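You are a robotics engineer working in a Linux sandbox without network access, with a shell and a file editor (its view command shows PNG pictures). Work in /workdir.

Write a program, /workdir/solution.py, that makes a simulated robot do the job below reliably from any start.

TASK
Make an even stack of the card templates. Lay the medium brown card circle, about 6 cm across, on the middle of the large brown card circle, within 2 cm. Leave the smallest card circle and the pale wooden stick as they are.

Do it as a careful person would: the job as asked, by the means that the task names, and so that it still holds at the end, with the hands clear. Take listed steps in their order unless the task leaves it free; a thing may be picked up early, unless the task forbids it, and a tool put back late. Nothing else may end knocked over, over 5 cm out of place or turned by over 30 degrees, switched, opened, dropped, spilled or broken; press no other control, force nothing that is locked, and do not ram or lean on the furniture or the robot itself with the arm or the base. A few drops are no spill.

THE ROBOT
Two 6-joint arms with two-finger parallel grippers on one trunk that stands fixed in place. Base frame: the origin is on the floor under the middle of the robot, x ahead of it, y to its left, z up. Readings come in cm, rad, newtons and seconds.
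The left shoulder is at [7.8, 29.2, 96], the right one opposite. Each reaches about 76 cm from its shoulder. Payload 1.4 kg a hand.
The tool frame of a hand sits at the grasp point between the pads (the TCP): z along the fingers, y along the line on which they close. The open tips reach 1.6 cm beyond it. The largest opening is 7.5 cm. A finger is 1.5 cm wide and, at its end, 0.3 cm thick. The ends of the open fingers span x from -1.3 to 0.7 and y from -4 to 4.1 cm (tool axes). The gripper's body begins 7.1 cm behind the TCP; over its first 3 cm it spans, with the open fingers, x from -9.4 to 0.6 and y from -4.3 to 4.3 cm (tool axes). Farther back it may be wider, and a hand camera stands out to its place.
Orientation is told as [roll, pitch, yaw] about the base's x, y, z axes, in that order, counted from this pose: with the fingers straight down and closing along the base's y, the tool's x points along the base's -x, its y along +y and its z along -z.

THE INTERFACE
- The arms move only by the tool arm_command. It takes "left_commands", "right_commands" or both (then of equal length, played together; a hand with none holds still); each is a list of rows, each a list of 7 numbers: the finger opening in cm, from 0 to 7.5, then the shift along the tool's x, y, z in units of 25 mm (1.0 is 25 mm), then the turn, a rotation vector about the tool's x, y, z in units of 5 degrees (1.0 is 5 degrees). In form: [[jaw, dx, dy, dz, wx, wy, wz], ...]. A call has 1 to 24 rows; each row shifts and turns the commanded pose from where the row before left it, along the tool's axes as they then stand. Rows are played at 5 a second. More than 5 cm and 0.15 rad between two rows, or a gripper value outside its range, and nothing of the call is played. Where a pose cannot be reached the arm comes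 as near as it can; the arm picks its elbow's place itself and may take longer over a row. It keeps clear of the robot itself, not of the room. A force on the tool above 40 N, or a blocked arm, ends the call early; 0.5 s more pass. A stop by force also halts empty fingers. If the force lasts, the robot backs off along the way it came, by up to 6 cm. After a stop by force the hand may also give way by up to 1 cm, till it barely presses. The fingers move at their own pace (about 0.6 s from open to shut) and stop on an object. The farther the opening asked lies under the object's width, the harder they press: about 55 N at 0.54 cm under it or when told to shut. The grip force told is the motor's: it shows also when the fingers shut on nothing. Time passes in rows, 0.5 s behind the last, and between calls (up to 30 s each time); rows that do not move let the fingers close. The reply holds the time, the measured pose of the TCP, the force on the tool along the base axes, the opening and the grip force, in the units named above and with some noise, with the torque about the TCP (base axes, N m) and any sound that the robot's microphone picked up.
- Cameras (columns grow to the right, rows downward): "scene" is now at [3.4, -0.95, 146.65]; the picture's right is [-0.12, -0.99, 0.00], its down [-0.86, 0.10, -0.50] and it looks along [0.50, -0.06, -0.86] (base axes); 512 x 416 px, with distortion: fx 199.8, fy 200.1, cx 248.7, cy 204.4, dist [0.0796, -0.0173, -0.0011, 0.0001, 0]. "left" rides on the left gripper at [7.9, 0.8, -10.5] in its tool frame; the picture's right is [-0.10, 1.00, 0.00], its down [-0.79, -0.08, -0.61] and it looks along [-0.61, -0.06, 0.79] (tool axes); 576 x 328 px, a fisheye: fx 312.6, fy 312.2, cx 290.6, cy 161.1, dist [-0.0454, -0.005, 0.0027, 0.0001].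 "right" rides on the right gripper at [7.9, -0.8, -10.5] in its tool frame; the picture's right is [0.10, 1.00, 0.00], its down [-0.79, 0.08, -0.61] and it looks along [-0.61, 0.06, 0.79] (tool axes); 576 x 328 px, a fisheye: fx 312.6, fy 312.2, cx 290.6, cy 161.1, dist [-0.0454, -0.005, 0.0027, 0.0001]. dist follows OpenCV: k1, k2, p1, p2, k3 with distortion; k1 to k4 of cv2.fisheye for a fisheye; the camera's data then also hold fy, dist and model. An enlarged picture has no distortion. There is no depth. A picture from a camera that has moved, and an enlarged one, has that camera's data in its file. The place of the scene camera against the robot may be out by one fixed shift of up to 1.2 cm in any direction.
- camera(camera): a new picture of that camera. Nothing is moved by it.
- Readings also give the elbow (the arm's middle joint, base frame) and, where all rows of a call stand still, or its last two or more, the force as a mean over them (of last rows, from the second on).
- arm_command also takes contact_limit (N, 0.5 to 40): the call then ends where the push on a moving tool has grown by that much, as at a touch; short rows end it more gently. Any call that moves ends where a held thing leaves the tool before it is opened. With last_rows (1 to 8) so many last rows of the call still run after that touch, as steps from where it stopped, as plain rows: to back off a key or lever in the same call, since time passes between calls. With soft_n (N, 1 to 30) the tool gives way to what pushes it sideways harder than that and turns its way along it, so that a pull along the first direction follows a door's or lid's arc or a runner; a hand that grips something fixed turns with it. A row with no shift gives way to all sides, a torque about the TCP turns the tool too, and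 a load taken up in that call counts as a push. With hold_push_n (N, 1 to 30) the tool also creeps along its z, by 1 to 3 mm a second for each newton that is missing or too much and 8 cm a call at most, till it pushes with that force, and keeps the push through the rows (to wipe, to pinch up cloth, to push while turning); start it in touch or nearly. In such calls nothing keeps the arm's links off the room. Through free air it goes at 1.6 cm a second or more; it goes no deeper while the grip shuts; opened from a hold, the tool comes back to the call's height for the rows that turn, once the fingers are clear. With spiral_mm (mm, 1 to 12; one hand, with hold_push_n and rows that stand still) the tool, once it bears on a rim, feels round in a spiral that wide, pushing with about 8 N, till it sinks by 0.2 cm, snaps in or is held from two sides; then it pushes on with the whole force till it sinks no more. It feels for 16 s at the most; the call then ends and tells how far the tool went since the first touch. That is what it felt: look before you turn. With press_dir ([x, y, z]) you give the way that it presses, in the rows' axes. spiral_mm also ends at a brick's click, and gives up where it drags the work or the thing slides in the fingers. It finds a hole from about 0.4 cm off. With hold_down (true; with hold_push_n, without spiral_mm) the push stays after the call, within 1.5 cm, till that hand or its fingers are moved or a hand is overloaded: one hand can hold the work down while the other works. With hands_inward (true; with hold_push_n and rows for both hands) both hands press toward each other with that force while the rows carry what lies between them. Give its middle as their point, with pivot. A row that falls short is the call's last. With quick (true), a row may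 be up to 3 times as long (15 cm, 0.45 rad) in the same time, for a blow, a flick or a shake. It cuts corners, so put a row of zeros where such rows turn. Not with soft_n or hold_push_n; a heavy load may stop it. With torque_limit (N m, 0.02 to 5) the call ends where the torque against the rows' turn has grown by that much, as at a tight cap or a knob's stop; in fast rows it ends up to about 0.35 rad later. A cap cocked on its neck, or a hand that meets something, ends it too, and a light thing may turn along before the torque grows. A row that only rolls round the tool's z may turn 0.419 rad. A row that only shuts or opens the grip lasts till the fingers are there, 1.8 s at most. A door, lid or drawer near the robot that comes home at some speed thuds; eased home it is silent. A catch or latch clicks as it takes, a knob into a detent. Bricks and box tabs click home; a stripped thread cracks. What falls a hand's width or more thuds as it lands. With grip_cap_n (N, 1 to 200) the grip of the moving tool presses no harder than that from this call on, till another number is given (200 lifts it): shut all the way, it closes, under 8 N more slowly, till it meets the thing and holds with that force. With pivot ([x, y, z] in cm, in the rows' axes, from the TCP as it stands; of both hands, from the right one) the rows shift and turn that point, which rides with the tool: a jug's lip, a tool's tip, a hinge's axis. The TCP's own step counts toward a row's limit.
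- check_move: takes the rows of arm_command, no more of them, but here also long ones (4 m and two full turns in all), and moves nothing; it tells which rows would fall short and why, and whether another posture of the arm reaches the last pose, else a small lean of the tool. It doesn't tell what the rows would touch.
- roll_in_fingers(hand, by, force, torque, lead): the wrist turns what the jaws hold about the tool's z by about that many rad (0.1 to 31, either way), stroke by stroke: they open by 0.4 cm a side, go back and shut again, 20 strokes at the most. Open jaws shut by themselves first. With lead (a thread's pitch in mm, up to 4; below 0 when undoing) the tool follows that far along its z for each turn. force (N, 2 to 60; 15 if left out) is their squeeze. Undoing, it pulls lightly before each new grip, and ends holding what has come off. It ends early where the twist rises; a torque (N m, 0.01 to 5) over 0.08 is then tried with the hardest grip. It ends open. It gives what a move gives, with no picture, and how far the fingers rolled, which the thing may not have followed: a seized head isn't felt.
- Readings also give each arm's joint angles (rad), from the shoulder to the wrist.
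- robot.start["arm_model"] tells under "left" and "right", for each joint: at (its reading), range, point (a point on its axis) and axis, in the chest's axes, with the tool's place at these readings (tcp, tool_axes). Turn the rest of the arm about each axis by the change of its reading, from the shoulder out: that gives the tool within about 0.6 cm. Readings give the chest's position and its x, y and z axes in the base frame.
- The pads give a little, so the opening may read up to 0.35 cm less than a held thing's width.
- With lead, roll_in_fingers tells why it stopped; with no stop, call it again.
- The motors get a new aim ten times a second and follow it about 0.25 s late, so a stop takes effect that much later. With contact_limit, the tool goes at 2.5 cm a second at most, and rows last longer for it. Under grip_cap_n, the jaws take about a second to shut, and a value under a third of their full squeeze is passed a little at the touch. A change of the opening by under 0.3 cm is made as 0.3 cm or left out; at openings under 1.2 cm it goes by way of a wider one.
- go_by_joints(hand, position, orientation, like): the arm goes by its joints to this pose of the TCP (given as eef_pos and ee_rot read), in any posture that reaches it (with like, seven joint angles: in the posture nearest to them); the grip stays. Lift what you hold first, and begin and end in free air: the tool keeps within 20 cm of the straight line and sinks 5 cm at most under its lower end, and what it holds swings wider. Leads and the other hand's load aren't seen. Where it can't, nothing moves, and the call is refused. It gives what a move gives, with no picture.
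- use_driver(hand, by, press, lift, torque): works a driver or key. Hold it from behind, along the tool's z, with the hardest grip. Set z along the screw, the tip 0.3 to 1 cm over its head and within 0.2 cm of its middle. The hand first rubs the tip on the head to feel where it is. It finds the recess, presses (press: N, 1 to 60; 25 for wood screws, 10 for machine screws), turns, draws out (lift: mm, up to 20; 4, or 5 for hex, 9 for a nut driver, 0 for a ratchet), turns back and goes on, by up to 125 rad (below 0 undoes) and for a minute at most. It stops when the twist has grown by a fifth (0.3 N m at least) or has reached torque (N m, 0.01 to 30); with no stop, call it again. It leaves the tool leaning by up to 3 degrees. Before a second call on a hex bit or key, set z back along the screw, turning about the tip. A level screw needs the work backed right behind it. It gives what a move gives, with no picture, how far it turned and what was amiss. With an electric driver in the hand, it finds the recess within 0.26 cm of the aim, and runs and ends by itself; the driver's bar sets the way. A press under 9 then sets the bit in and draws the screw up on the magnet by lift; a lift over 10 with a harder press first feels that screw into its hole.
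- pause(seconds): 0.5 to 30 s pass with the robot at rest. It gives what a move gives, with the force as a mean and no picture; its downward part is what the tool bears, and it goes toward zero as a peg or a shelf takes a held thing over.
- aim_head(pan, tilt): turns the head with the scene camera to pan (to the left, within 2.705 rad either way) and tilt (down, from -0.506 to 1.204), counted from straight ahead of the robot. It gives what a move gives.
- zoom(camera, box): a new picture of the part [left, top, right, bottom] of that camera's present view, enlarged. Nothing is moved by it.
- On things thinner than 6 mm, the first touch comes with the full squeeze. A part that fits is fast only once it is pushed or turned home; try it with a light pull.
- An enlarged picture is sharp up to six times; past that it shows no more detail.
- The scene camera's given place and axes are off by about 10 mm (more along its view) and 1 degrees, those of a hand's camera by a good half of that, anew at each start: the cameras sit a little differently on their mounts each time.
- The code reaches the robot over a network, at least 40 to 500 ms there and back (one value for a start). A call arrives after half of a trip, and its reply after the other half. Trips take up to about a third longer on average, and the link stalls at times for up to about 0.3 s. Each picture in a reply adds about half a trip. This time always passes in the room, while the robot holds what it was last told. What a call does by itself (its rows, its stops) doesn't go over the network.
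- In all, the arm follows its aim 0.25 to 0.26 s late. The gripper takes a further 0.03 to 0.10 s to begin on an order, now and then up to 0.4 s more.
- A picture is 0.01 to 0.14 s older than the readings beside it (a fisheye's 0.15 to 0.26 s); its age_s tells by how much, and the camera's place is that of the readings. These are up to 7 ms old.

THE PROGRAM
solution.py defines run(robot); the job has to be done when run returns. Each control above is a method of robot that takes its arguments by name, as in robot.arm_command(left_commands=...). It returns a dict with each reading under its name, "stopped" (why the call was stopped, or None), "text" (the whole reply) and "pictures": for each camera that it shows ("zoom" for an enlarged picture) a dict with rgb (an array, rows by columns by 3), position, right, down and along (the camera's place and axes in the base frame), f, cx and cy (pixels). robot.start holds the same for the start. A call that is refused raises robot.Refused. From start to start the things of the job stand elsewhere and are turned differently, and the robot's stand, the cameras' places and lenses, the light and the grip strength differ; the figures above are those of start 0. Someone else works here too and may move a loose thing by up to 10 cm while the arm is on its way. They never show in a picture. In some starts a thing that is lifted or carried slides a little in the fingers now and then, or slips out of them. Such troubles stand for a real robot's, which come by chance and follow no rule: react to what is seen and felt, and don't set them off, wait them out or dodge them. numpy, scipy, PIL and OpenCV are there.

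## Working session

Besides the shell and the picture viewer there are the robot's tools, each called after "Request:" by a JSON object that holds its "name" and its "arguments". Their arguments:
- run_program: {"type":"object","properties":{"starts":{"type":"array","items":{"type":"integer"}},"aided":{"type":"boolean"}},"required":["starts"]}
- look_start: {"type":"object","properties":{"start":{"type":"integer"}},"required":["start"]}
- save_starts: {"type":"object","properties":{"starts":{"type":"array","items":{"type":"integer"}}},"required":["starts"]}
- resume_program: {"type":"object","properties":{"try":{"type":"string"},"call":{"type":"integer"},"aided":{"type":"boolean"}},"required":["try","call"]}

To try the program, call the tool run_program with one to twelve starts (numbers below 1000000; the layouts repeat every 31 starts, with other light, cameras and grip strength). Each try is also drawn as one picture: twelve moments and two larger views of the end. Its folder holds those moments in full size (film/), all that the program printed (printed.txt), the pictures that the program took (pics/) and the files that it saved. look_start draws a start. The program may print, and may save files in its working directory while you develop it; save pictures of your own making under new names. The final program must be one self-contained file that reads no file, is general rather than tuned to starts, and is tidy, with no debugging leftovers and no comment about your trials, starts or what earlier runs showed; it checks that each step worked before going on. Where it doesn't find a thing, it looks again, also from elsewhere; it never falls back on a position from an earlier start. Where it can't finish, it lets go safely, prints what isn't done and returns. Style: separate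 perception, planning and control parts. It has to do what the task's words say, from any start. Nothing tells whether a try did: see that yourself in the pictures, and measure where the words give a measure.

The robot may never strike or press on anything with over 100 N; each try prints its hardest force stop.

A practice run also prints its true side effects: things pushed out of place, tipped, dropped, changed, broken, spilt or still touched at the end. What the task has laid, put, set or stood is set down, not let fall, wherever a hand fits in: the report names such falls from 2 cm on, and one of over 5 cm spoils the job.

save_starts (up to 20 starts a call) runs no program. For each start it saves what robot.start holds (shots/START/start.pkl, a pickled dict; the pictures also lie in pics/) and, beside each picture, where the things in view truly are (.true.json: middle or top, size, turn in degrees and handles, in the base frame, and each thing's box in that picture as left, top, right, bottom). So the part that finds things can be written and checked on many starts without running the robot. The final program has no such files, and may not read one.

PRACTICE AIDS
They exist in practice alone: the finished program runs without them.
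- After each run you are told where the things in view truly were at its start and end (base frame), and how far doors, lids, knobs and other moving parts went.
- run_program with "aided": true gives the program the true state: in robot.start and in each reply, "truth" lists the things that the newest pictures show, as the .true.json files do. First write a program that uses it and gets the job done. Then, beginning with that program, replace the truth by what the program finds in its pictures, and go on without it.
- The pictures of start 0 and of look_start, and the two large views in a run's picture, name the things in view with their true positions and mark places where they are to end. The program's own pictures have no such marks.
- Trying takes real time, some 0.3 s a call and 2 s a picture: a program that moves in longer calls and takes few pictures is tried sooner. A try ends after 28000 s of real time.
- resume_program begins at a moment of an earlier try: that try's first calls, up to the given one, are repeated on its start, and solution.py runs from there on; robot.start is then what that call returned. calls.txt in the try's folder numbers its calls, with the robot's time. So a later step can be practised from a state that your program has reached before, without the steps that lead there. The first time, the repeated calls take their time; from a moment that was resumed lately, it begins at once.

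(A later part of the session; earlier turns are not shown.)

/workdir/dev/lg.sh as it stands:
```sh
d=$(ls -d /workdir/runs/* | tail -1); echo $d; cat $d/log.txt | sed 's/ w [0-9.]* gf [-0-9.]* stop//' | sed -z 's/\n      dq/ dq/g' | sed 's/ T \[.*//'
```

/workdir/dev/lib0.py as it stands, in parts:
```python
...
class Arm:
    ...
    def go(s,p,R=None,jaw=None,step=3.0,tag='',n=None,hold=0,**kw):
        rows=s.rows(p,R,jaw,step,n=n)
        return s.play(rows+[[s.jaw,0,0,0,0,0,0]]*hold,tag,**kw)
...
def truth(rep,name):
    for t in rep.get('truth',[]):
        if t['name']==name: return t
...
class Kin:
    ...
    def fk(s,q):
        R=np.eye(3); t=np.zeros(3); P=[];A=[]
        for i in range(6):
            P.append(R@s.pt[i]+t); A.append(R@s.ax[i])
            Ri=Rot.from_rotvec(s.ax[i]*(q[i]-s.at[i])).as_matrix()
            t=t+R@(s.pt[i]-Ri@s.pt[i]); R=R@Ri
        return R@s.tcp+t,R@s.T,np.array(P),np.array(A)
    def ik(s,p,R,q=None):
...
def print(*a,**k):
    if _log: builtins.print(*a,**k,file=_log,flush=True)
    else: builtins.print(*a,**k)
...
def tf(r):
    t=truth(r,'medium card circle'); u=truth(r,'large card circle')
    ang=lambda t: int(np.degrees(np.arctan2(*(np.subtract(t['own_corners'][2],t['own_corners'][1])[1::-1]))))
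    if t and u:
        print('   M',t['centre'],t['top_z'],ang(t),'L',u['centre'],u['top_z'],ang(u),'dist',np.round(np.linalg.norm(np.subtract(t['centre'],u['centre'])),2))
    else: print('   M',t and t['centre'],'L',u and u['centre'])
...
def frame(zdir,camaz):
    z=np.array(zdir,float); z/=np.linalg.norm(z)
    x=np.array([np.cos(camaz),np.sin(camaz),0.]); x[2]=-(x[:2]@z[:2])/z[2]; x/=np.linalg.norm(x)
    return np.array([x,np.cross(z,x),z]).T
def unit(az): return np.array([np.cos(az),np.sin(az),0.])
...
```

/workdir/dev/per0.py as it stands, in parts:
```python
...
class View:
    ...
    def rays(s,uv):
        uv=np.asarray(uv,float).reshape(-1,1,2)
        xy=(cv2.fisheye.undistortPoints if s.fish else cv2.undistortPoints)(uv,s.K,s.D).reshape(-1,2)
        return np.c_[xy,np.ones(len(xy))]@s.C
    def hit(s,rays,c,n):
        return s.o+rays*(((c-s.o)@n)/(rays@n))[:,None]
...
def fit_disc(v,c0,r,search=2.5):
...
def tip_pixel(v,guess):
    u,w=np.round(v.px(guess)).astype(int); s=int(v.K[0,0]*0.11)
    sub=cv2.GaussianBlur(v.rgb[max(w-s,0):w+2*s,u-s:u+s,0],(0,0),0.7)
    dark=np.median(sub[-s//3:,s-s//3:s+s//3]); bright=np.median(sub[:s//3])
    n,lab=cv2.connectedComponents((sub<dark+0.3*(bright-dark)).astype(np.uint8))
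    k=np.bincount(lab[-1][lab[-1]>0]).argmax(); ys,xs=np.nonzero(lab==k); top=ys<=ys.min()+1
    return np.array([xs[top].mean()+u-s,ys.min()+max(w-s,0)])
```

View /workdir/v0.png

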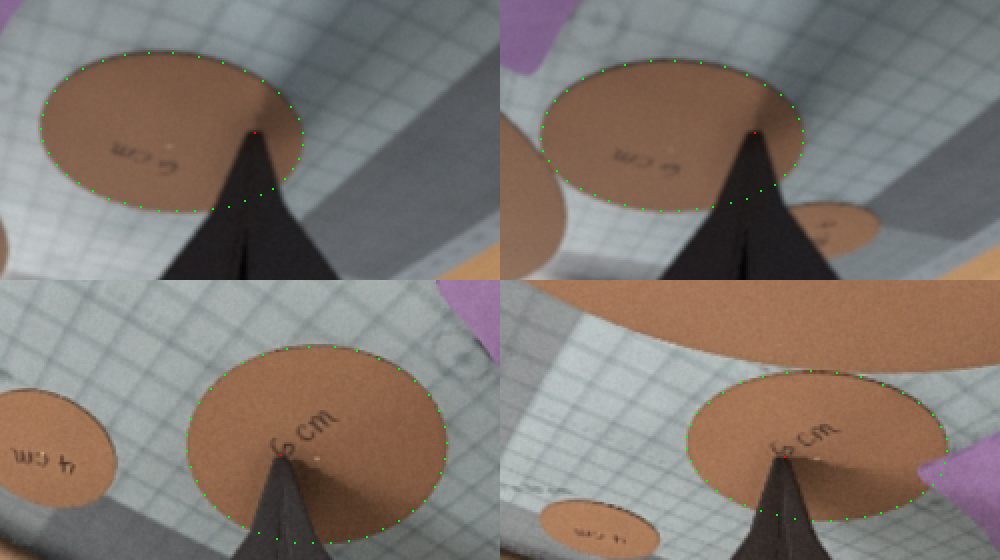

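```bash
cd /workdir; cat > dev/fin0.py <<'EOF'
KP=np.array([80,80,80,10,10,10.]); FR=np.array([0.4,0.9,0.7,0.06,0.05,0.04])
TIP=np.array([0.2,0,1.6]); REC=[]
class Finger(Arm):
    def __init__(s,robot,side):
        super().__init__(robot,side); s.k=Kin(robot.start,side); s.q=s.k.at; s.Rd=s.R; s.tp=None; s.off=np.zeros(3); s.quiet=True
    def show(s,tag=''):
        REC.append((s.side,s.p.copy(),s.R.copy(),{k:v for k,v in s.last.items() if k.startswith(s.side)}))
        if not s.quiet or s.last['stopped']: super().show(tag)
    def tip(s): return tip(s)
    def target(s,t,F,move):
        p=np.array(t)-s.Rd@TIP
        s.q,e,_=s.k.ik(p,s.Rd,s.q); p0,Ra,P,A=s.k.fk(s.q)
        J=np.cross(A,p0+Ra@TIP-P).T/100
        qd=np.linalg.solve(np.vstack([J,A.T]),np.r_[move,0,0,0]/100)
        dq=(J.T@F+FR*np.tanh(qd/0.003))/KP
        p1,R1,_,_=s.k.fk(s.q+dq)
        return p+p1-p0,R1@Ra.T@s.Rd
    def aim(s,t,F=(0,0,0),move=(0,0,0),step=3,hold=0,**k):
        p,R=s.target(t,np.array(F,float),np.array(move,float))
        return s.go(p,R,step=step,hold=hold,**k)
    def place(s,t,tol=0.15,jaw=0):
        t=np.array(t,float); s.aim(t,move=(t-s.tip())/max(1,np.linalg.norm(t-s.tip())),jaw=jaw,hold=1); b=np.zeros(3)
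        for i in range(2):
            e=t-s.tip()
            if np.linalg.norm(e[:2])<tol: break
            b+=e*[1,1,0]; s.go(s.p+e*[1,1,0],hold=1)
    def land(s,t,N):
        s.place(t+[0,0,1.2]); xy=s.tip(); s.go(s.p+[0,0,-1.2-0.4],step=0.5)
        s.at=s.tip(); s.N=N; s.b=np.zeros(3)
        for i in range(4):
            s.aim(s.at,[0,0,-N],[0,0,-0.5],step=0.5,hold=1); dz=s.at[2]-s.tip()[2]; s.at[2]=s.tip()[2]
            if dz<0.25: break
    def drag(s,goal,stride=1.0,speed=0.4,mu=0.35,tol=0.2,cb=None,n=25):
        goal=np.array(goal,float)
        for i in range(n):
            t=s.tip(); d=(goal-t)*[1,1,0]; L=np.linalg.norm(d)
            if L<tol or (i and d@u<0): break
            u=d/L; w=t+u*min(L,stride)
            s.aim(w+s.b,s.N*(mu*u+DOWN),u,step=speed); e=(w-s.tip())*[1,1,0]; s.b+=0.7*e
            if cb and cb(): break
    def lift(s,h=2.0):
        t=s.tip(); s.b=np.zeros(3)
        s.aim(t,[0,0,-1],step=1.0); s.aim(t+[0,0,h],move=[0,0,1],step=1)
    def see(s,guess,r):
        rep=s.r.camera(camera=s.side); v=View(rep['pictures'][s.side]); d=fit_disc(v,np.r_[guess[:2],75.35],r)
        if s.tp is None: s.tp=tip_pixel(v,s.tip())
        return rep,(v.hit(v.rays(s.tp),d['c'],d['n'])[0]-d['c'])*[1,1,0] if d else None
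def ML(rep):
    return np.array(truth(rep,'medium card circle')['centre']),np.array(truth(rep,'large card circle')['centre'])
EOF
cat > dev/e1.py <<'EOF'
def run(robot):
    h=Finger(robot,'right'); s=Finger(robot,'left')
    h.go([28,-30,98]); m,L=ML(robot.start); L0=L.copy()
    u=(L-m)*[1,1,0]; u/=np.linalg.norm(u); azu=np.arctan2(u[1],u[0])
    az=np.arctan2(m[1]-30,m[0]-6)
    s.Rd=frame(DOWN+unit(az)*np.tan(np.radians(20))+u*np.tan(np.radians(10)),azu-np.pi/2)
    s.aim(m+[0,0,8],jaw=0); off=np.zeros(3)
    for e,N,fast in [(2.5,4,0),(2.5,4,1),(2.5,7,0),(2.5,7,1),(2.8,7,0),(2.8,11,0),(2.0,7,0),(2.0,4,1),(0,4,1)]:
        u=(L-m)*[1,1,0]; u/=np.linalg.norm(u)
        for k in range(4):
            want=-min(e,2.0)*u if (k==0 and not off.any()) else -e*u
            s.land(m+want+off,2.5); rep,rel=s.see(m,3.1); m,L=ML(rep); off+=want-rel
            if np.linalg.norm(rel+e*u)<0.2: break
            s.lift()
        s.N=N; t0=s.tip(); gap=np.linalg.norm(L-m)-11.15
        s.aim(t0,[0,0,-N],step=0.5)
        s.drag(t0+u*(gap-(1.5 if fast else 0.5)))
        rep,rel=s.see(m+u*(gap-1),3.1); m1,L1=ML(rep)
        if fast: s.go(s.p+u*3.3,n=1)
        else: s.drag(t0+u*(gap+1.5),stride=2.0)
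        rep=robot.camera(camera='left'); m,L=ML(rep)
        print('e',e,'N',N,'fast',fast,'tries',k+1,'rel',np.round([rel@u,np.cross(u,rel)[2]],2),'Fz',s.last['left_ft_force'],'Lmoved',np.round(np.linalg.norm(L-L1),1),end=''); tf(rep)
        s.N=3; s.b*=0; s.drag(s.tip()-u*(14.5-np.linalg.norm(L-m)),stride=2.5,tol=0.5); s.lift()
        rep=robot.camera(camera='left'); m,L=ML(rep)
        if np.linalg.norm(L-L0)>1.2:
            d=(L0-L)*[1,1,0]; s.land(m+off,2.5); s.drag(s.tip()+d,stride=2.5,tol=0.5); s.lift()
            s.land(L+off,2.5); s.drag(s.tip()+d,stride=2.5,tol=0.5); s.lift(5)
            rep=robot.camera(camera='left'); m,L=ML(rep); print('reset',end=''); tf(rep)
    pickle.dump(REC,open('rec.pkl','wb'))
EOF
cat dev/lib0.py dev/per0.py dev/fin0.py dev/e1.py > solution.py
```

```text
(no output)
```

Request:
{"name": "run_program", "arguments": {"starts": [9], "aided": true}}

```text
start 9: the program ran to its end; ended at 489 s after 388 calls; force stops 0; side effects: none; picture: runs/013_start9/film.png
truly, at the start (base frame, cm): medium card circle middle [50.5, 4.3, 75.3], its own corners [[48.3, 6.5, 75.3], [48.3, 2.2, 75.3], [52.7, 2.2, 75.3], [52.7, 6.5, 75.3]], 100% lying open; large card circle middle [38.0, -5.0, 75.3], its own corners [[32.3, 0.7, 75.3], [32.3, -10.7, 75.3], [43.7, -10.7, 75.3], [43.7, 0.7, 75.3]], 100% lying open; wooden stuffing stick middle [53.2, -9.1, 75.9], turned 168.0 degrees; small card circle middle [54.6, -1.1, 75.3], its own corners [[53.2, 0.3, 75.3], [53.2, -2.5, 75.3], [55.9, -2.5, 75.3], [55.9, 0.3, 75.3]], 100% lying open; lilac felt sheet middle [36.4, 16.4, 75.4], its own corners [[26.8, 27.4, 75.3], [24.7, 5.8, 75.1], [45.6, 3.3, 75.4], [44.8, 29.8, 75.4]], 100% lying open; pink felt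 sheet middle [37.2, 27.8, 75.4], its own corners [[25.7, 36.0, 75.1], [24.6, 22.8, 75.1], [44.0, 15.4, 75.5], [47.0, 42.1, 75.2]], 100% lying open; cutting mat middle [44.6, 10.6, 75.1], turned -90.0 degrees; short pencil middle [49.5, 14.5, 75.7], turned -78.0 degrees; purple felt offcut middle [55.6, 22.2, 75.5], its own corners [[52.3, 32.8, 75.4], [50.4, 12.1, 75.4], [62.5, 8.7, 75.4], [55.2, 35.2, 75.3]], 100% lying open; metal ruler middle [41.1, -18.3, 75.1], turned 14.0 degrees; pink felt circle middle [27.8, -28.0, 75.1], its own corners [[25.7, -25.9, 75.1], [25.7, -30.1, 75.1], [29.9, -30.1, 75.1], [29.9, -25.9, 75.1]], 100% lying open; drawing compass middle [60.1, 24.9, 75.7], turned -90.0 degrees; pink felt circle middle [35.0, -27.5, 75.1], its own corners [[32.9, -25.4, 75.1], [32.9, -29.6, 75.1], [37.1, -29.6, 75.1], [37.1, -25.4, 75.1]], 100% lying open; doll leg middle [52.4, 39.6, 77.1], turned to -0.0 degrees (shut -12.0, open 85.0); small white felt dot middle [41.5, -28.5, 75.1], its own corners [[40.1, -27.1, 75.1], [40.1, -29.9, 75.1], [42.9, -29.9, 75.1], [42.9, -27.1, 75.1]], 100% lying open; blue felt offcut middle [42.1, 46.1, 75.1], its own corners [[32.7, 41.6, 75.1], [30.5, 36.8, 75.1], [48.6, 38.7, 75.1], [49.7, 64.1, 75.1]], 100% lying open
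truly, at the end (base frame, cm): medium card circle middle [50.0, 1.7, 75.3], its own corners [[47.6, 3.6, 75.3], [48.1, -0.6, 75.3], [52.3, -0.2, 75.3], [51.8, 4.1, 75.3]], 100% lying open; large card circle middle [37.9, -5.4, 75.3], its own corners [[32.8, 0.9, 75.3], [31.6, -10.5, 75.3], [43.0, -11.7, 75.3], [44.2, -0.3, 75.3]], 100% lying open; wooden stuffing stick middle [53.2, -9.1, 75.9], turned 168.0 degrees; small card circle middle [54.6, -1.2, 75.3], its own corners [[53.2, 0.2, 75.3], [53.2, -2.5, 75.3], [55.9, -2.5, 75.3], [55.9, 0.2, 75.3]], 100% lying open; metal ruler middle [41.1, -18.3, 75.1], turned 14.0 degrees; cutting mat middle [44.6, 10.6, 75.1], turned -90.0 degrees; pink felt circle middle [27.8, -28.0, 75.1], its own corners [[25.7, -25.9, 75.1], [25.7, -30.1, 75.1], [29.9, -30.1, 75.1], [29.9, -25.9, 75.1]], 100% lying open; pink felt circle middle [35.0, -27.5, 75.1], its own corners [[32.9, -25.4, 75.1], [32.9, -29.6, 75.1], [37.1, -29.6, 75.1], [37.1, -25.4, 75.1]], 100% lying open; lilac felt circle middle [27.8, -35.0, 75.1], its own corners [[25.7, -32.9, 75.1], [25.7, -37.1, 75.1], [29.9, -37.1, 75.1], [29.9, -32.9, 75.1]], 100% lying open; lilac felt sheet middle [36.4, 16.4, 75.4], its own corners [[26.8, 27.4, 75.3], [24.7, 5.8, 75.1], [45.5, 3.3, 75.4], [44.8, 29.7, 75.4]], 100% lying open; small white felt dot middle [41.5, -28.5, 75.1], its own corners [[40.1, -27.1, 75.1], [40.1, -29.9, 75.1], [42.9, -29.9, 75.1], [42.9, -27.1, 75.1]], 100% lying open; lilac felt circle middle [35.0, -34.5, 75.1], its own corners [[32.9, -32.4, 75.1], [32.9, -36.6, 75.1], [37.1, -36.6, 75.1], [37.1, -32.4, 75.1]], 100% lying open; small purple felt dot middle [27.0, -41.0, 75.1], its own corners [[25.6, -39.6, 75.1], [25.6, -42.4, 75.1], [28.4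, -42.4, 75.1], [28.4, -39.6, 75.1]], 100% lying open; coral felt flower middle [33.8, -41.8, 75.1], its own corners [[32.1, -39.5, 75.1], [31.0, -42.7, 75.1], [36.5, -42.7, 75.1], [35.5, -39.5, 75.1]], 100% lying open; light felt leaf middle [41.5, -37.1, 75.1], its own corners [[40.2, -34.6, 75.1], [40.8, -38.4, 75.1], [42.8, -39.5, 75.1], [42.2, -35.6, 75.1]], 100% lying open; pink felt flower middle [28.0, -47.0, 75.1], its own corners [[26.3, -44.7, 75.1], [25.2, -47.9, 75.1], [30.7, -47.9, 75.1], [29.7, -44.7, 75.1]], 100% lying open
truly, parts that move: doll leg turns from -12 (shut) to 85 (open) degrees: -0 at the start, -0 to -0 on the way, -0 at the end
```

```bash
cd /workdir; bash dev/lg.sh | cut -c1-300
```

```text
/workdir/runs/013_start9
e 2.5 N 4 fast 0 tries 2 rel [-2.44  0.14] Fz [6.7, -2.2, 2.4] Lmoved 1.4   M [45.8, 0.9, 75.3] 75.3 1 L [36.9, -5.8, 75.3] 75.3 0 dist 11.14
reset   M [49.1, 3.3, 75.3] 75.3 1 L [37.7, -5.0, 75.3] 75.3 0 dist 14.1
e 2.5 N 4 fast 1 tries 1 rel [-2.49  0.17] Fz [8.4, -1.9, 4.2] Lmoved 1.6   M [45.5, 0.5, 75.3] 75.4 1 L [36.4, -6.0, 75.3] 75.3 0 dist 11.18
reset   M [49.0, 3.2, 75.3] 75.3 1 L [37.9, -5.1, 75.3] 75.3 -1 dist 13.86
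e 2.5 N 7 fast 0 tries 3 rel [-2.33 -0.14] Fz [5.5, -1.1, 6.7] Lmoved 1.1   M [46.1, 0.8, 75.3] 75.4 3 L [37.0, -5.8, 75.3] 75.3 -1 dist 11.24
reset   M [49.1, 3.3, 75.3] 75.3 3 L [37.9, -5.1, 75.3] 75.3 -1 dist 14.0
e 2.5 N 7 fast 1 tries 3 rel [-2.52 -0.12] Fz [8.0, -1.4, 6.3] Lmoved 1.8   M [45.4, 0.6, 75.3] 75.4 6 L [36.5, -6.2, 75.3] 75.3 -1 dist 11.2
reset   M [49.0, 3.0, 75.3] 75.3 5 L [37.7, -5.2, 75.3] 75.3 -1 dist 13.96
e 2.8 N 7 fast 0 tries 2 rel [-2.79 -0.07] Fz [4.9, 0.0, 5.9] Lmoved 1.2   M [46.0, 0.4, 75.3] 75.4 6 L [36.7, -5.9, 75.3] 75.3 -3 dist 11.23
reset   M [49.3, 2.7, 75.3] 75.3 5 L [37.8, -5.5, 75.3] 75.3 -3 dist 14.12
e 2.8 N 11 fast 0 tries 3 rel [-2.8   0.09] Fz [0.1, 0.5, 9.5] Lmoved 0.0   M [46.1, -0.1, 75.4] 75.4 6 L [37.8, -5.5, 75.3] 75.3 -3 dist 9.9
e 2.0 N 7 fast 0 tries 1 rel [-2.03 -0.06] Fz [3.2, 2.2, 6.8] Lmoved 1.2   M [46.1, 0.0, 75.3] 75.4 6 L [36.8, -6.2, 75.3] 75.3 -4 dist 11.18
reset   M [49.6, 2.2, 75.3] 75.3 6 L [37.9, -5.4, 75.3] 75.3 -4 dist 13.95
e 2.0 N 4 fast 1 tries 1 rel [-1.89 -0.19] Fz [7.7, -2.6, 3.5] Lmoved 1.8   M [45.9, -0.4, 75.3] 75.3 7 L [36.4, -6.4, 75.3] 75.3 -5 dist 11.24
reset   M [49.4, 1.8, 75.3] 75.3 6 L [38.0, -5.3, 75.3] 75.3 -5 dist 13.43
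e 0 N 4 fast 1 tries 3 rel [-0.01  0.01] Fz [1.3, 1.4, 5.1] Lmoved 1.7   M [46.2, -0.6, 75.3] 75.3 6 L [36.5, -6.2, 75.3] 75.3 -6 dist 11.2
reset   M [50.0, 1.7, 75.3] 75.3 5 L [37.9, -5.4, 75.3] 75.3 -6 dist 14.03
```

```bash
cd /workdir; ls; ls dev runs; cat dev/lib0.py
```

```text
dev
pics
runs
shots
solution.py
start0
v0.png
v1.png
dev:
e1.py
fin0.py
lg.sh
lib0.py
mont.py
per0.py
t1.py
t2.py
t3.py

runs:
002_start0
003_start1
004_start1
005_start1
006_start1
007_start1
008_start1
009_start1
010_start9
011_start9
012_start9
013_start9
import numpy as np, pickle, time
from scipy.spatial.transform import Rotation as Rot
np.set_printoptions(precision=2, suppress=True, linewidth=160)
R0=np.diag([-1.,1.,-1.])
def rpy2R(r): return Rot.from_euler('xyz',r).as_matrix()@R0
def R2rpy(R): return Rot.from_matrix(R@R0.T).as_euler('xyz')
class Arm:
    def __init__(s,robot,side):
        s.r=robot; s.side=side; s.last=robot.start
        s.p,s.R=s.meas(); s.jaw=float(np.clip(robot.start[side+'_grip_width'],0,7.5))
    def meas(s): return np.array(s.last[s.side+'_eef_pos']),rpy2R(s.last[s.side+'_ee_rot'])
    def rows(s,p,R=None,jaw=None,step=3.0,astep=0.13,n=None):
        R=s.R if R is None else R
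        jaw=s.jaw if jaw is None else jaw
        p=np.array(p,float)
        rv=Rot.from_matrix(s.R.T@R).as_rotvec()
        n=n or max(1,int(np.ceil(max(np.linalg.norm(p-s.p)/step,np.linalg.norm(rv)/astep))))
        out=[]; Rc=s.R.copy()
        for i in range(n):
            d=Rc.T@(p-s.p)/n
            out.append([float(jaw),*map(float,d/2.5),*map(float,np.degrees(rv/n)/5)])
            Rc=Rc@Rot.from_rotvec(rv/n).as_matrix()
        s.p,s.R,s.jaw=p,R,jaw
        return out
    def play(s,rows,tag='',**kw):
        for i in range(0,len(rows),24):
            s.last=s.r.arm_command(**{s.side+'_commands':rows[i:i+24]},**kw)
            s.show(tag)
            if s.last['stopped'] or 'out of reach' in s.last['text']:
                s.p,s.R=s.meas()[0],s.R
                print('   SHORT',s.last['text'].split('chest position')[0].split('right_elbow')[-1][:300].replace('\n','|') if not s.last['stopped'] else '')
                break
        return s.last
    def go(s,p,R=None,jaw=None,step=3.0,tag='',n=None,hold=0,**kw):
        rows=s.rows(p,R,jaw,step,n=n)
        return s.play(rows+[[s.jaw,0,0,0,0,0,0]]*hold,tag,**kw)
    def show(s,tag=''):
        l=s.last; k=s.side
        print(tag,'t',l['clock'],'cmd',s.p,'pos',l[k+'_eef_pos'],'rot',l[k+'_ee_rot'],'F',l[k+'_ft_force'],'w',l[k+'_grip_width'],'gf',l[k+'_grasp_force'],'stop',(l['stopped'] or '')[:40])
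def truth(rep,name):
    for t in rep.get('truth',[]):
        if t['name']==name: return t
def tshow(rep):
    for t in rep.get('truth',[]):
        if t['name'] in('medium card circle','large card circle'): print('   ',t['name'][:6],t['centre'],t.get('top_z'),[c[2] for c in t.get('own_corners',[])],t.get('lies_open'),end='')
    print()
class Kin:
    def __init__(s,start,side):
        m=start['arm_model'][side]
        s.idx=[i for i,r in enumerate(m['range']) if r[1]>r[0]]
        s.at=np.array(m['at'])[s.idx]; s.rng=np.array(m['range'])[s.idx]
        o=np.array(start['chest position']); C=np.array(start['chest axes']).T
        s.pt=np.array(m['point'])[s.idx]@C.T+o; s.ax=np.array(m['axis'])[s.idx]@C.T
        s.ax/=np.linalg.norm(s.ax,axis=1)[:,None]
        s.tcp=C@np.array(m['tcp'])+o; s.T=Rot.from_matrix(C@np.array(m['tool_axes']).T).as_matrix()
    def fk(s,q):
        R=np.eye(3); t=np.zeros(3); P=[];A=[]
        for i in range(6):
            P.append(R@s.pt[i]+t); A.append(R@s.ax[i])
            Ri=Rot.from_rotvec(s.ax[i]*(q[i]-s.at[i])).as_matrix()
            t=t+R@(s.pt[i]-Ri@s.pt[i]); R=R@Ri
        return R@s.tcp+t,R@s.T,np.array(P),np.array(A)
    def ik(s,p,R,q=None):
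        q=s.at.copy() if q is None else np.array(q,float)
        for it in range(60):
            pp,RR,P,A=s.fk(q)
            e=np.r_[p-pp,20*Rot.from_matrix(R@RR.T).as_rotvec()]
            if np.linalg.norm(e)<0.02: break
            J=np.vstack([np.cross(A,pp-P).T,20*A.T])
            dq=np.linalg.solve(J.T@J+0.5*np.eye(6),J.T@e)
            dq*=min(1,0.4/np.abs(dq).max())
            q=np.clip(q+dq,s.rng[:,0],s.rng[:,1])
        return q,np.linalg.norm(e),np.minimum(q-s.rng[:,0],s.rng[:,1]-q).min()
def lean(az,tilt,yaw):
    ax=np.array([np.sin(az),-np.cos(az),0])
    return Rot.from_rotvec(ax*tilt).as_matrix()@rpy2R([0,0,yaw])
import builtins
_log=open('log.txt','w') if __name__!='__main__' else None
def print(*a,**k):
    if _log: builtins.print(*a,**k,file=_log,flush=True)
    else: builtins.print(*a,**k)
def jshow(a,k):
    q=np.array(a.last[a.side+'_joint angles'])[k.idx]
    qc,e,_=k.ik(a.p,a.R,q)
    print('      dq',np.round((qc-q)*1000).astype(int),'T',a.last[a.side+'_torque'])
def tf(r):
    t=truth(r,'medium card circle'); u=truth(r,'large card circle')
    ang=lambda t: int(np.degrees(np.arctan2(*(np.subtract(t['own_corners'][2],t['own_corners'][1])[1::-1]))))
    if t and u:
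        print('   M',t['centre'],t['top_z'],ang(t),'L',u['centre'],u['top_z'],ang(u),'dist',np.round(np.linalg.norm(np.subtract(t['centre'],u['centre'])),2))
    else: print('   M',t and t['centre'],'L',u and u['centre'])
def project(pic,P):
    import cv2
    C=np.array([pic['right'],pic['down'],pic['along']]); X=(np.atleast_2d(P)-pic['position'])@C.T
    K=np.array([[pic['f'],0,pic['cx']],[0,pic.get('fy',pic['f']),pic['cy']],[0,0,1.]])
    if pic.get('model')=='fisheye': return cv2.fisheye.projectPoints(X[None],np.zeros(3),np.zeros(3),K,np.array(pic['dist']))[0][0]
    return cv2.projectPoints(X,np.zeros(3),np.zeros(3),K,np.array(pic.get('dist',np.zeros(5))))[0][:,0]
def slim(r): return {k:v for k,v in r.items() if k!='text'}
def frame(zdir,camaz):
    z=np.array(zdir,float); z/=np.linalg.norm(z)
    x=np.array([np.cos(camaz),np.sin(camaz),0.]); x[2]=-(x[:2]@z[:2])/z[2]; x/=np.linalg.norm(x)
    return np.array([x,np.cross(z,x),z]).T
def unit(az): return np.array([np.cos(az),np.sin(az),0.])
TIP=np.array([-0.3,0,1.6]); DOWN=np.array([0,0,-1.])
def tipgo(a,t,R=None,**k):
    R=a.R if R is None else R
    return a.go(np.array(t)-R@TIP,R,**k)
def tip(a):
    p,R=a.meas(); return p+R@TIP
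```

```bash
cd /workdir; cat dev/per0.py; cat dev/fin0.py; cat dev/e1.py; cat dev/lg.sh dev/mont.py
```

```text
import cv2
from scipy.optimize import least_squares
from scipy.ndimage import gaussian_filter1d
class View:
    def __init__(s,pic):
        s.rgb=pic['rgb'].astype(np.float32); s.o=np.array(pic['position'],float)
        s.C=np.array([pic['right'],pic['down'],pic['along']],float)
        s.K=np.array([[pic['f'],0,pic['cx']],[0,pic.get('fy',pic['f']),pic['cy']],[0,0,1.]])
        s.fish=pic.get('model')=='fisheye'; s.D=np.array(pic.get('dist',np.zeros(5)),float)
        g=cv2.GaussianBlur(s.rgb,(0,0),0.8)+4
        s.warm=np.log(g[...,0]/g[...,2]); s.light=np.log(g.mean(2))
    def px(s,P):
        P=np.asarray(P,float); X=(P.reshape(-1,3)-s.o)@s.C.T
        z=np.maximum(X[:,2],1e-3); xy=X[:,:2]/z[:,None]; r=np.maximum(np.hypot(*xy.T),1e-9); k=s.D
        if s.fish:
            t=np.arctan(r); xy=xy*(t*(1+k[0]*t**2+k[1]*t**4+k[2]*t**6+k[3]*t**8)/r)[:,None]
        else: xy=xy*(1+k[0]*r**2+k[1]*r**4+k[4]*r**6)[:,None]
        uv=xy*np.diag(s.K)[:2]+s.K[:2,2]; uv[X[:,2]<1]=-1e3
        return uv.reshape(P.shape[:-1]+(2,))
    def rays(s,uv):
        uv=np.asarray(uv,float).reshape(-1,1,2)
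        xy=(cv2.fisheye.undistortPoints if s.fish else cv2.undistortPoints)(uv,s.K,s.D).reshape(-1,2)
        return np.c_[xy,np.ones(len(xy))]@s.C
    def hit(s,rays,c,n):
        return s.o+rays*(((c-s.o)@n)/(rays@n))[:,None]
    def sample(s,img,P):
        uv=s.px(P).astype(np.float32)
        return cv2.remap(img,uv[...,0],uv[...,1],cv2.INTER_LINEAR,borderMode=cv2.BORDER_CONSTANT,borderValue=(np.nan,)*3)
def plane_axes(n):
    a=np.cross([0,1.,0],n); a/=np.linalg.norm(a); return a,np.cross(n,a)
def fit_disc(v,c0,r,search=2.5):
    c0=np.array(c0,float); res=0.1*max(1,r/3); h=int((r*1.3+search)/res)
    g=np.arange(-h,h+1)*res; X,Y=np.meshgrid(g,g)
    w=v.sample(v.warm,np.dstack([X+c0[0],Y+c0[1],0*X+c0[2]]))
    ok=np.isfinite(w); w=np.where(ok,np.clip(w,0,0.6),0.3).astype(np.float32)
    hh=int(r*1.3/res); d=np.hypot(*np.meshgrid(*[np.arange(-hh,hh+1)*res]*2))
    inn=(d<r*0.95)&(d>r*0.5); out=(d>r*1.05)&(d<r*1.3)
    ker=(inn/inn.sum()-out/out.sum()).astype(np.float32)
    sc=cv2.matchTemplate(w,ker,cv2.TM_CCORR); j,i=np.unravel_index(sc.argmax(),sc.shape)
    c=c0+[(i+hh-h)*res,(j+hh-h)*res,0]; n=np.array([0,0,1.]); x=np.r_[c,0,0]
    th=np.linspace(0,2*np.pi,120,endpoint=False)
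    for win,sig in[(0.3*r,0.08*r),(0.2*r,0.04*r),(0.3,0.05),(0.25,0.04)]:
        a,b=plane_axes(n); dirs=np.cos(th)[:,None]*a+np.sin(th)[:,None]*b
        t=np.linspace(-win,win,41); P=c+dirs[:,None]*(r+t)[None,:,None]
        W=v.sample(v.warm,P); Li=v.sample(v.light,P)
        dW=-gaussian_filter1d(np.nan_to_num(W),1.5,axis=1,order=1,mode='nearest'); k=dW[:,3:-3].argmax(1)+3
        I=np.arange(len(th))
        step=W[I,np.maximum(k-8,0)]-W[I,np.minimum(k+8,40)]; dl=Li[I,np.minimum(k+8,40)]-Li[I,np.maximum(k-8,0)]
        good=np.isfinite(W).all(1)&(step>0.2)&(dl>-0.35)
        if good.sum()<15: return None
        rays=v.rays(v.px(P[I,k][good]))
        def f(x):
            n=np.r_[x[3:],1]; n/=np.linalg.norm(n)
            return np.r_[(np.linalg.norm(v.hit(rays,x[:3],n)-x[:3],axis=1)-r)/sig,x[3:]/0.07,(x[2]-c0[2])/1.5]
        sol=least_squares(f,x,loss='cauchy'); x=sol.x; c=x[:3]; n=np.r_[x[3:],1]; n/=np.linalg.norm(n)
    return dict(c=c,n=n,support=(np.abs(sol.fun[:-3])<2).sum()/len(th))
def tip_pixel(v,guess):
    u,w=np.round(v.px(guess)).astype(int); s=int(v.K[0,0]*0.11)
    sub=cv2.GaussianBlur(v.rgb[max(w-s,0):w+2*s,u-s:u+s,0],(0,0),0.7)
    dark=np.median(sub[-s//3:,s-s//3:s+s//3]); bright=np.median(sub[:s//3])
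    n,lab=cv2.connectedComponents((sub<dark+0.3*(bright-dark)).astype(np.uint8))
    k=np.bincount(lab[-1][lab[-1]>0]).argmax(); ys,xs=np.nonzero(lab==k); top=ys<=ys.min()+1
    return np.array([xs[top].mean()+u-s,ys.min()+max(w-s,0)])
KP=np.array([80,80,80,10,10,10.]); FR=np.array([0.4,0.9,0.7,0.06,0.05,0.04])
TIP=np.array([0.2,0,1.6]); REC=[]
class Finger(Arm):
    def __init__(s,robot,side):
        super().__init__(robot,side); s.k=Kin(robot.start,side); s.q=s.k.at; s.Rd=s.R; s.tp=None; s.off=np.zeros(3); s.quiet=True
    def show(s,tag=''):
        REC.append((s.side,s.p.copy(),s.R.copy(),{k:v for k,v in s.last.items() if k.startswith(s.side)}))
        if not s.quiet or s.last['stopped']: super().show(tag)
    def tip(s): return tip(s)
    def target(s,t,F,move):
        p=np.array(t)-s.Rd@TIP
        s.q,e,_=s.k.ik(p,s.Rd,s.q); p0,Ra,P,A=s.k.fk(s.q)
        J=np.cross(A,p0+Ra@TIP-P).T/100
        qd=np.linalg.solve(np.vstack([J,A.T]),np.r_[move,0,0,0]/100)
        dq=(J.T@F+FR*np.tanh(qd/0.003))/KP
        p1,R1,_,_=s.k.fk(s.q+dq)
        return p+p1-p0,R1@Ra.T@s.Rd
    def aim(s,t,F=(0,0,0),move=(0,0,0),step=3,hold=0,**k):
        p,R=s.target(t,np.array(F,float),np.array(move,float))
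        return s.go(p,R,step=step,hold=hold,**k)
    def place(s,t,tol=0.15,jaw=0):
        t=np.array(t,float); s.aim(t,move=(t-s.tip())/max(1,np.linalg.norm(t-s.tip())),jaw=jaw,hold=1); b=np.zeros(3)
        for i in range(2):
            e=t-s.tip()
            if np.linalg.norm(e[:2])<tol: break
            b+=e*[1,1,0]; s.go(s.p+e*[1,1,0],hold=1)
    def land(s,t,N):
        s.place(t+[0,0,1.2]); xy=s.tip(); s.go(s.p+[0,0,-1.2-0.4],step=0.5)
        s.at=s.tip(); s.N=N; s.b=np.zeros(3)
        for i in range(4):
            s.aim(s.at,[0,0,-N],[0,0,-0.5],step=0.5,hold=1); dz=s.at[2]-s.tip()[2]; s.at[2]=s.tip()[2]
            if dz<0.25: break
    def drag(s,goal,stride=1.0,speed=0.4,mu=0.35,tol=0.2,cb=None,n=25):
        goal=np.array(goal,float)
        for i in range(n):
            t=s.tip(); d=(goal-t)*[1,1,0]; L=np.linalg.norm(d)
            if L<tol or (i and d@u<0): break
            u=d/L; w=t+u*min(L,stride)
            s.aim(w+s.b,s.N*(mu*u+DOWN),u,step=speed); e=(w-s.tip())*[1,1,0]; s.b+=0.7*e
            if cb and cb(): break
    def lift(s,h=2.0):
        t=s.tip(); s.b=np.zeros(3)
        s.aim(t,[0,0,-1],step=1.0); s.aim(t+[0,0,h],move=[0,0,1],step=1)
    def see(s,guess,r):
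        rep=s.r.camera(camera=s.side); v=View(rep['pictures'][s.side]); d=fit_disc(v,np.r_[guess[:2],75.35],r)
        if s.tp is None: s.tp=tip_pixel(v,s.tip())
        return rep,(v.hit(v.rays(s.tp),d['c'],d['n'])[0]-d['c'])*[1,1,0] if d else None
def ML(rep):
    return np.array(truth(rep,'medium card circle')['centre']),np.array(truth(rep,'large card circle')['centre'])
def run(robot):
    h=Finger(robot,'right'); s=Finger(robot,'left')
    h.go([28,-30,98]); m,L=ML(robot.start); L0=L.copy()
    u=(L-m)*[1,1,0]; u/=np.linalg.norm(u); azu=np.arctan2(u[1],u[0])
    az=np.arctan2(m[1]-30,m[0]-6)
    s.Rd=frame(DOWN+unit(az)*np.tan(np.radians(20))+u*np.tan(np.radians(10)),azu-np.pi/2)
    s.aim(m+[0,0,8],jaw=0); off=np.zeros(3)
    for e,N,fast in [(2.5,4,0),(2.5,4,1),(2.5,7,0),(2.5,7,1),(2.8,7,0),(2.8,11,0),(2.0,7,0),(2.0,4,1),(0,4,1)]:
        u=(L-m)*[1,1,0]; u/=np.linalg.norm(u)
        for k in range(4):
            want=-min(e,2.0)*u if (k==0 and not off.any()) else -e*u
            s.land(m+want+off,2.5); rep,rel=s.see(m,3.1); m,L=ML(rep); off+=want-rel
            if np.linalg.norm(rel+e*u)<0.2: break
            s.lift()
        s.N=N; t0=s.tip(); gap=np.linalg.norm(L-m)-11.15
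        s.aim(t0,[0,0,-N],step=0.5)
        s.drag(t0+u*(gap-(1.5 if fast else 0.5)))
        rep,rel=s.see(m+u*(gap-1),3.1); m1,L1=ML(rep)
        if fast: s.go(s.p+u*3.3,n=1)
        else: s.drag(t0+u*(gap+1.5),stride=2.0)
        rep=robot.camera(camera='left'); m,L=ML(rep)
        print('e',e,'N',N,'fast',fast,'tries',k+1,'rel',np.round([rel@u,np.cross(u,rel)[2]],2),'Fz',s.last['left_ft_force'],'Lmoved',np.round(np.linalg.norm(L-L1),1),end=''); tf(rep)
        s.N=3; s.b*=0; s.drag(s.tip()-u*(14.5-np.linalg.norm(L-m)),stride=2.5,tol=0.5); s.lift()
        rep=robot.camera(camera='left'); m,L=ML(rep)
        if np.linalg.norm(L-L0)>1.2:
            d=(L0-L)*[1,1,0]; s.land(m+off,2.5); s.drag(s.tip()+d,stride=2.5,tol=0.5); s.lift()
            s.land(L+off,2.5); s.drag(s.tip()+d,stride=2.5,tol=0.5); s.lift(5)
            rep=robot.camera(camera='left'); m,L=ML(rep); print('reset',end=''); tf(rep)
    pickle.dump(REC,open('rec.pkl','wb'))
d=$(ls -d /workdir/runs/* | tail -1); echo $d; cat $d/log.txt | sed 's/ w [0-9.]* gf [-0-9.]* stop//' | sed -z 's/\n      dq/ dq/g' | sed 's/ T \[.*//'
import sys,glob
from PIL import Image, ImageDraw
def mont(files,cols,out='v0.png',scale=1.0,crop=None):
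    ims=[Image.open(f).convert('RGB') for f in files]
    if crop: ims=[m.crop(crop) for m in ims]
    w,h=int(max(m.width for m in ims)*scale),int(max(m.height for m in ims)*scale)
    o=Image.new('RGB',(w*cols,h*((len(ims)+cols-1)//cols)))
    for i,m in enumerate(ims):
        m=m.resize((int(m.width*scale),int(m.height*scale)),Image.LANCZOS)
        ImageDraw.Draw(m).text((3,3),files[i].split('/')[-1],fill=(255,255,0))
        o.paste(m,(w*(i%cols),h*(i//cols)))
    o.save(out)
if __name__=='__main__':
    mont(sys.argv[3:],int(sys.argv[1]),scale=float(sys.argv[2]))
```

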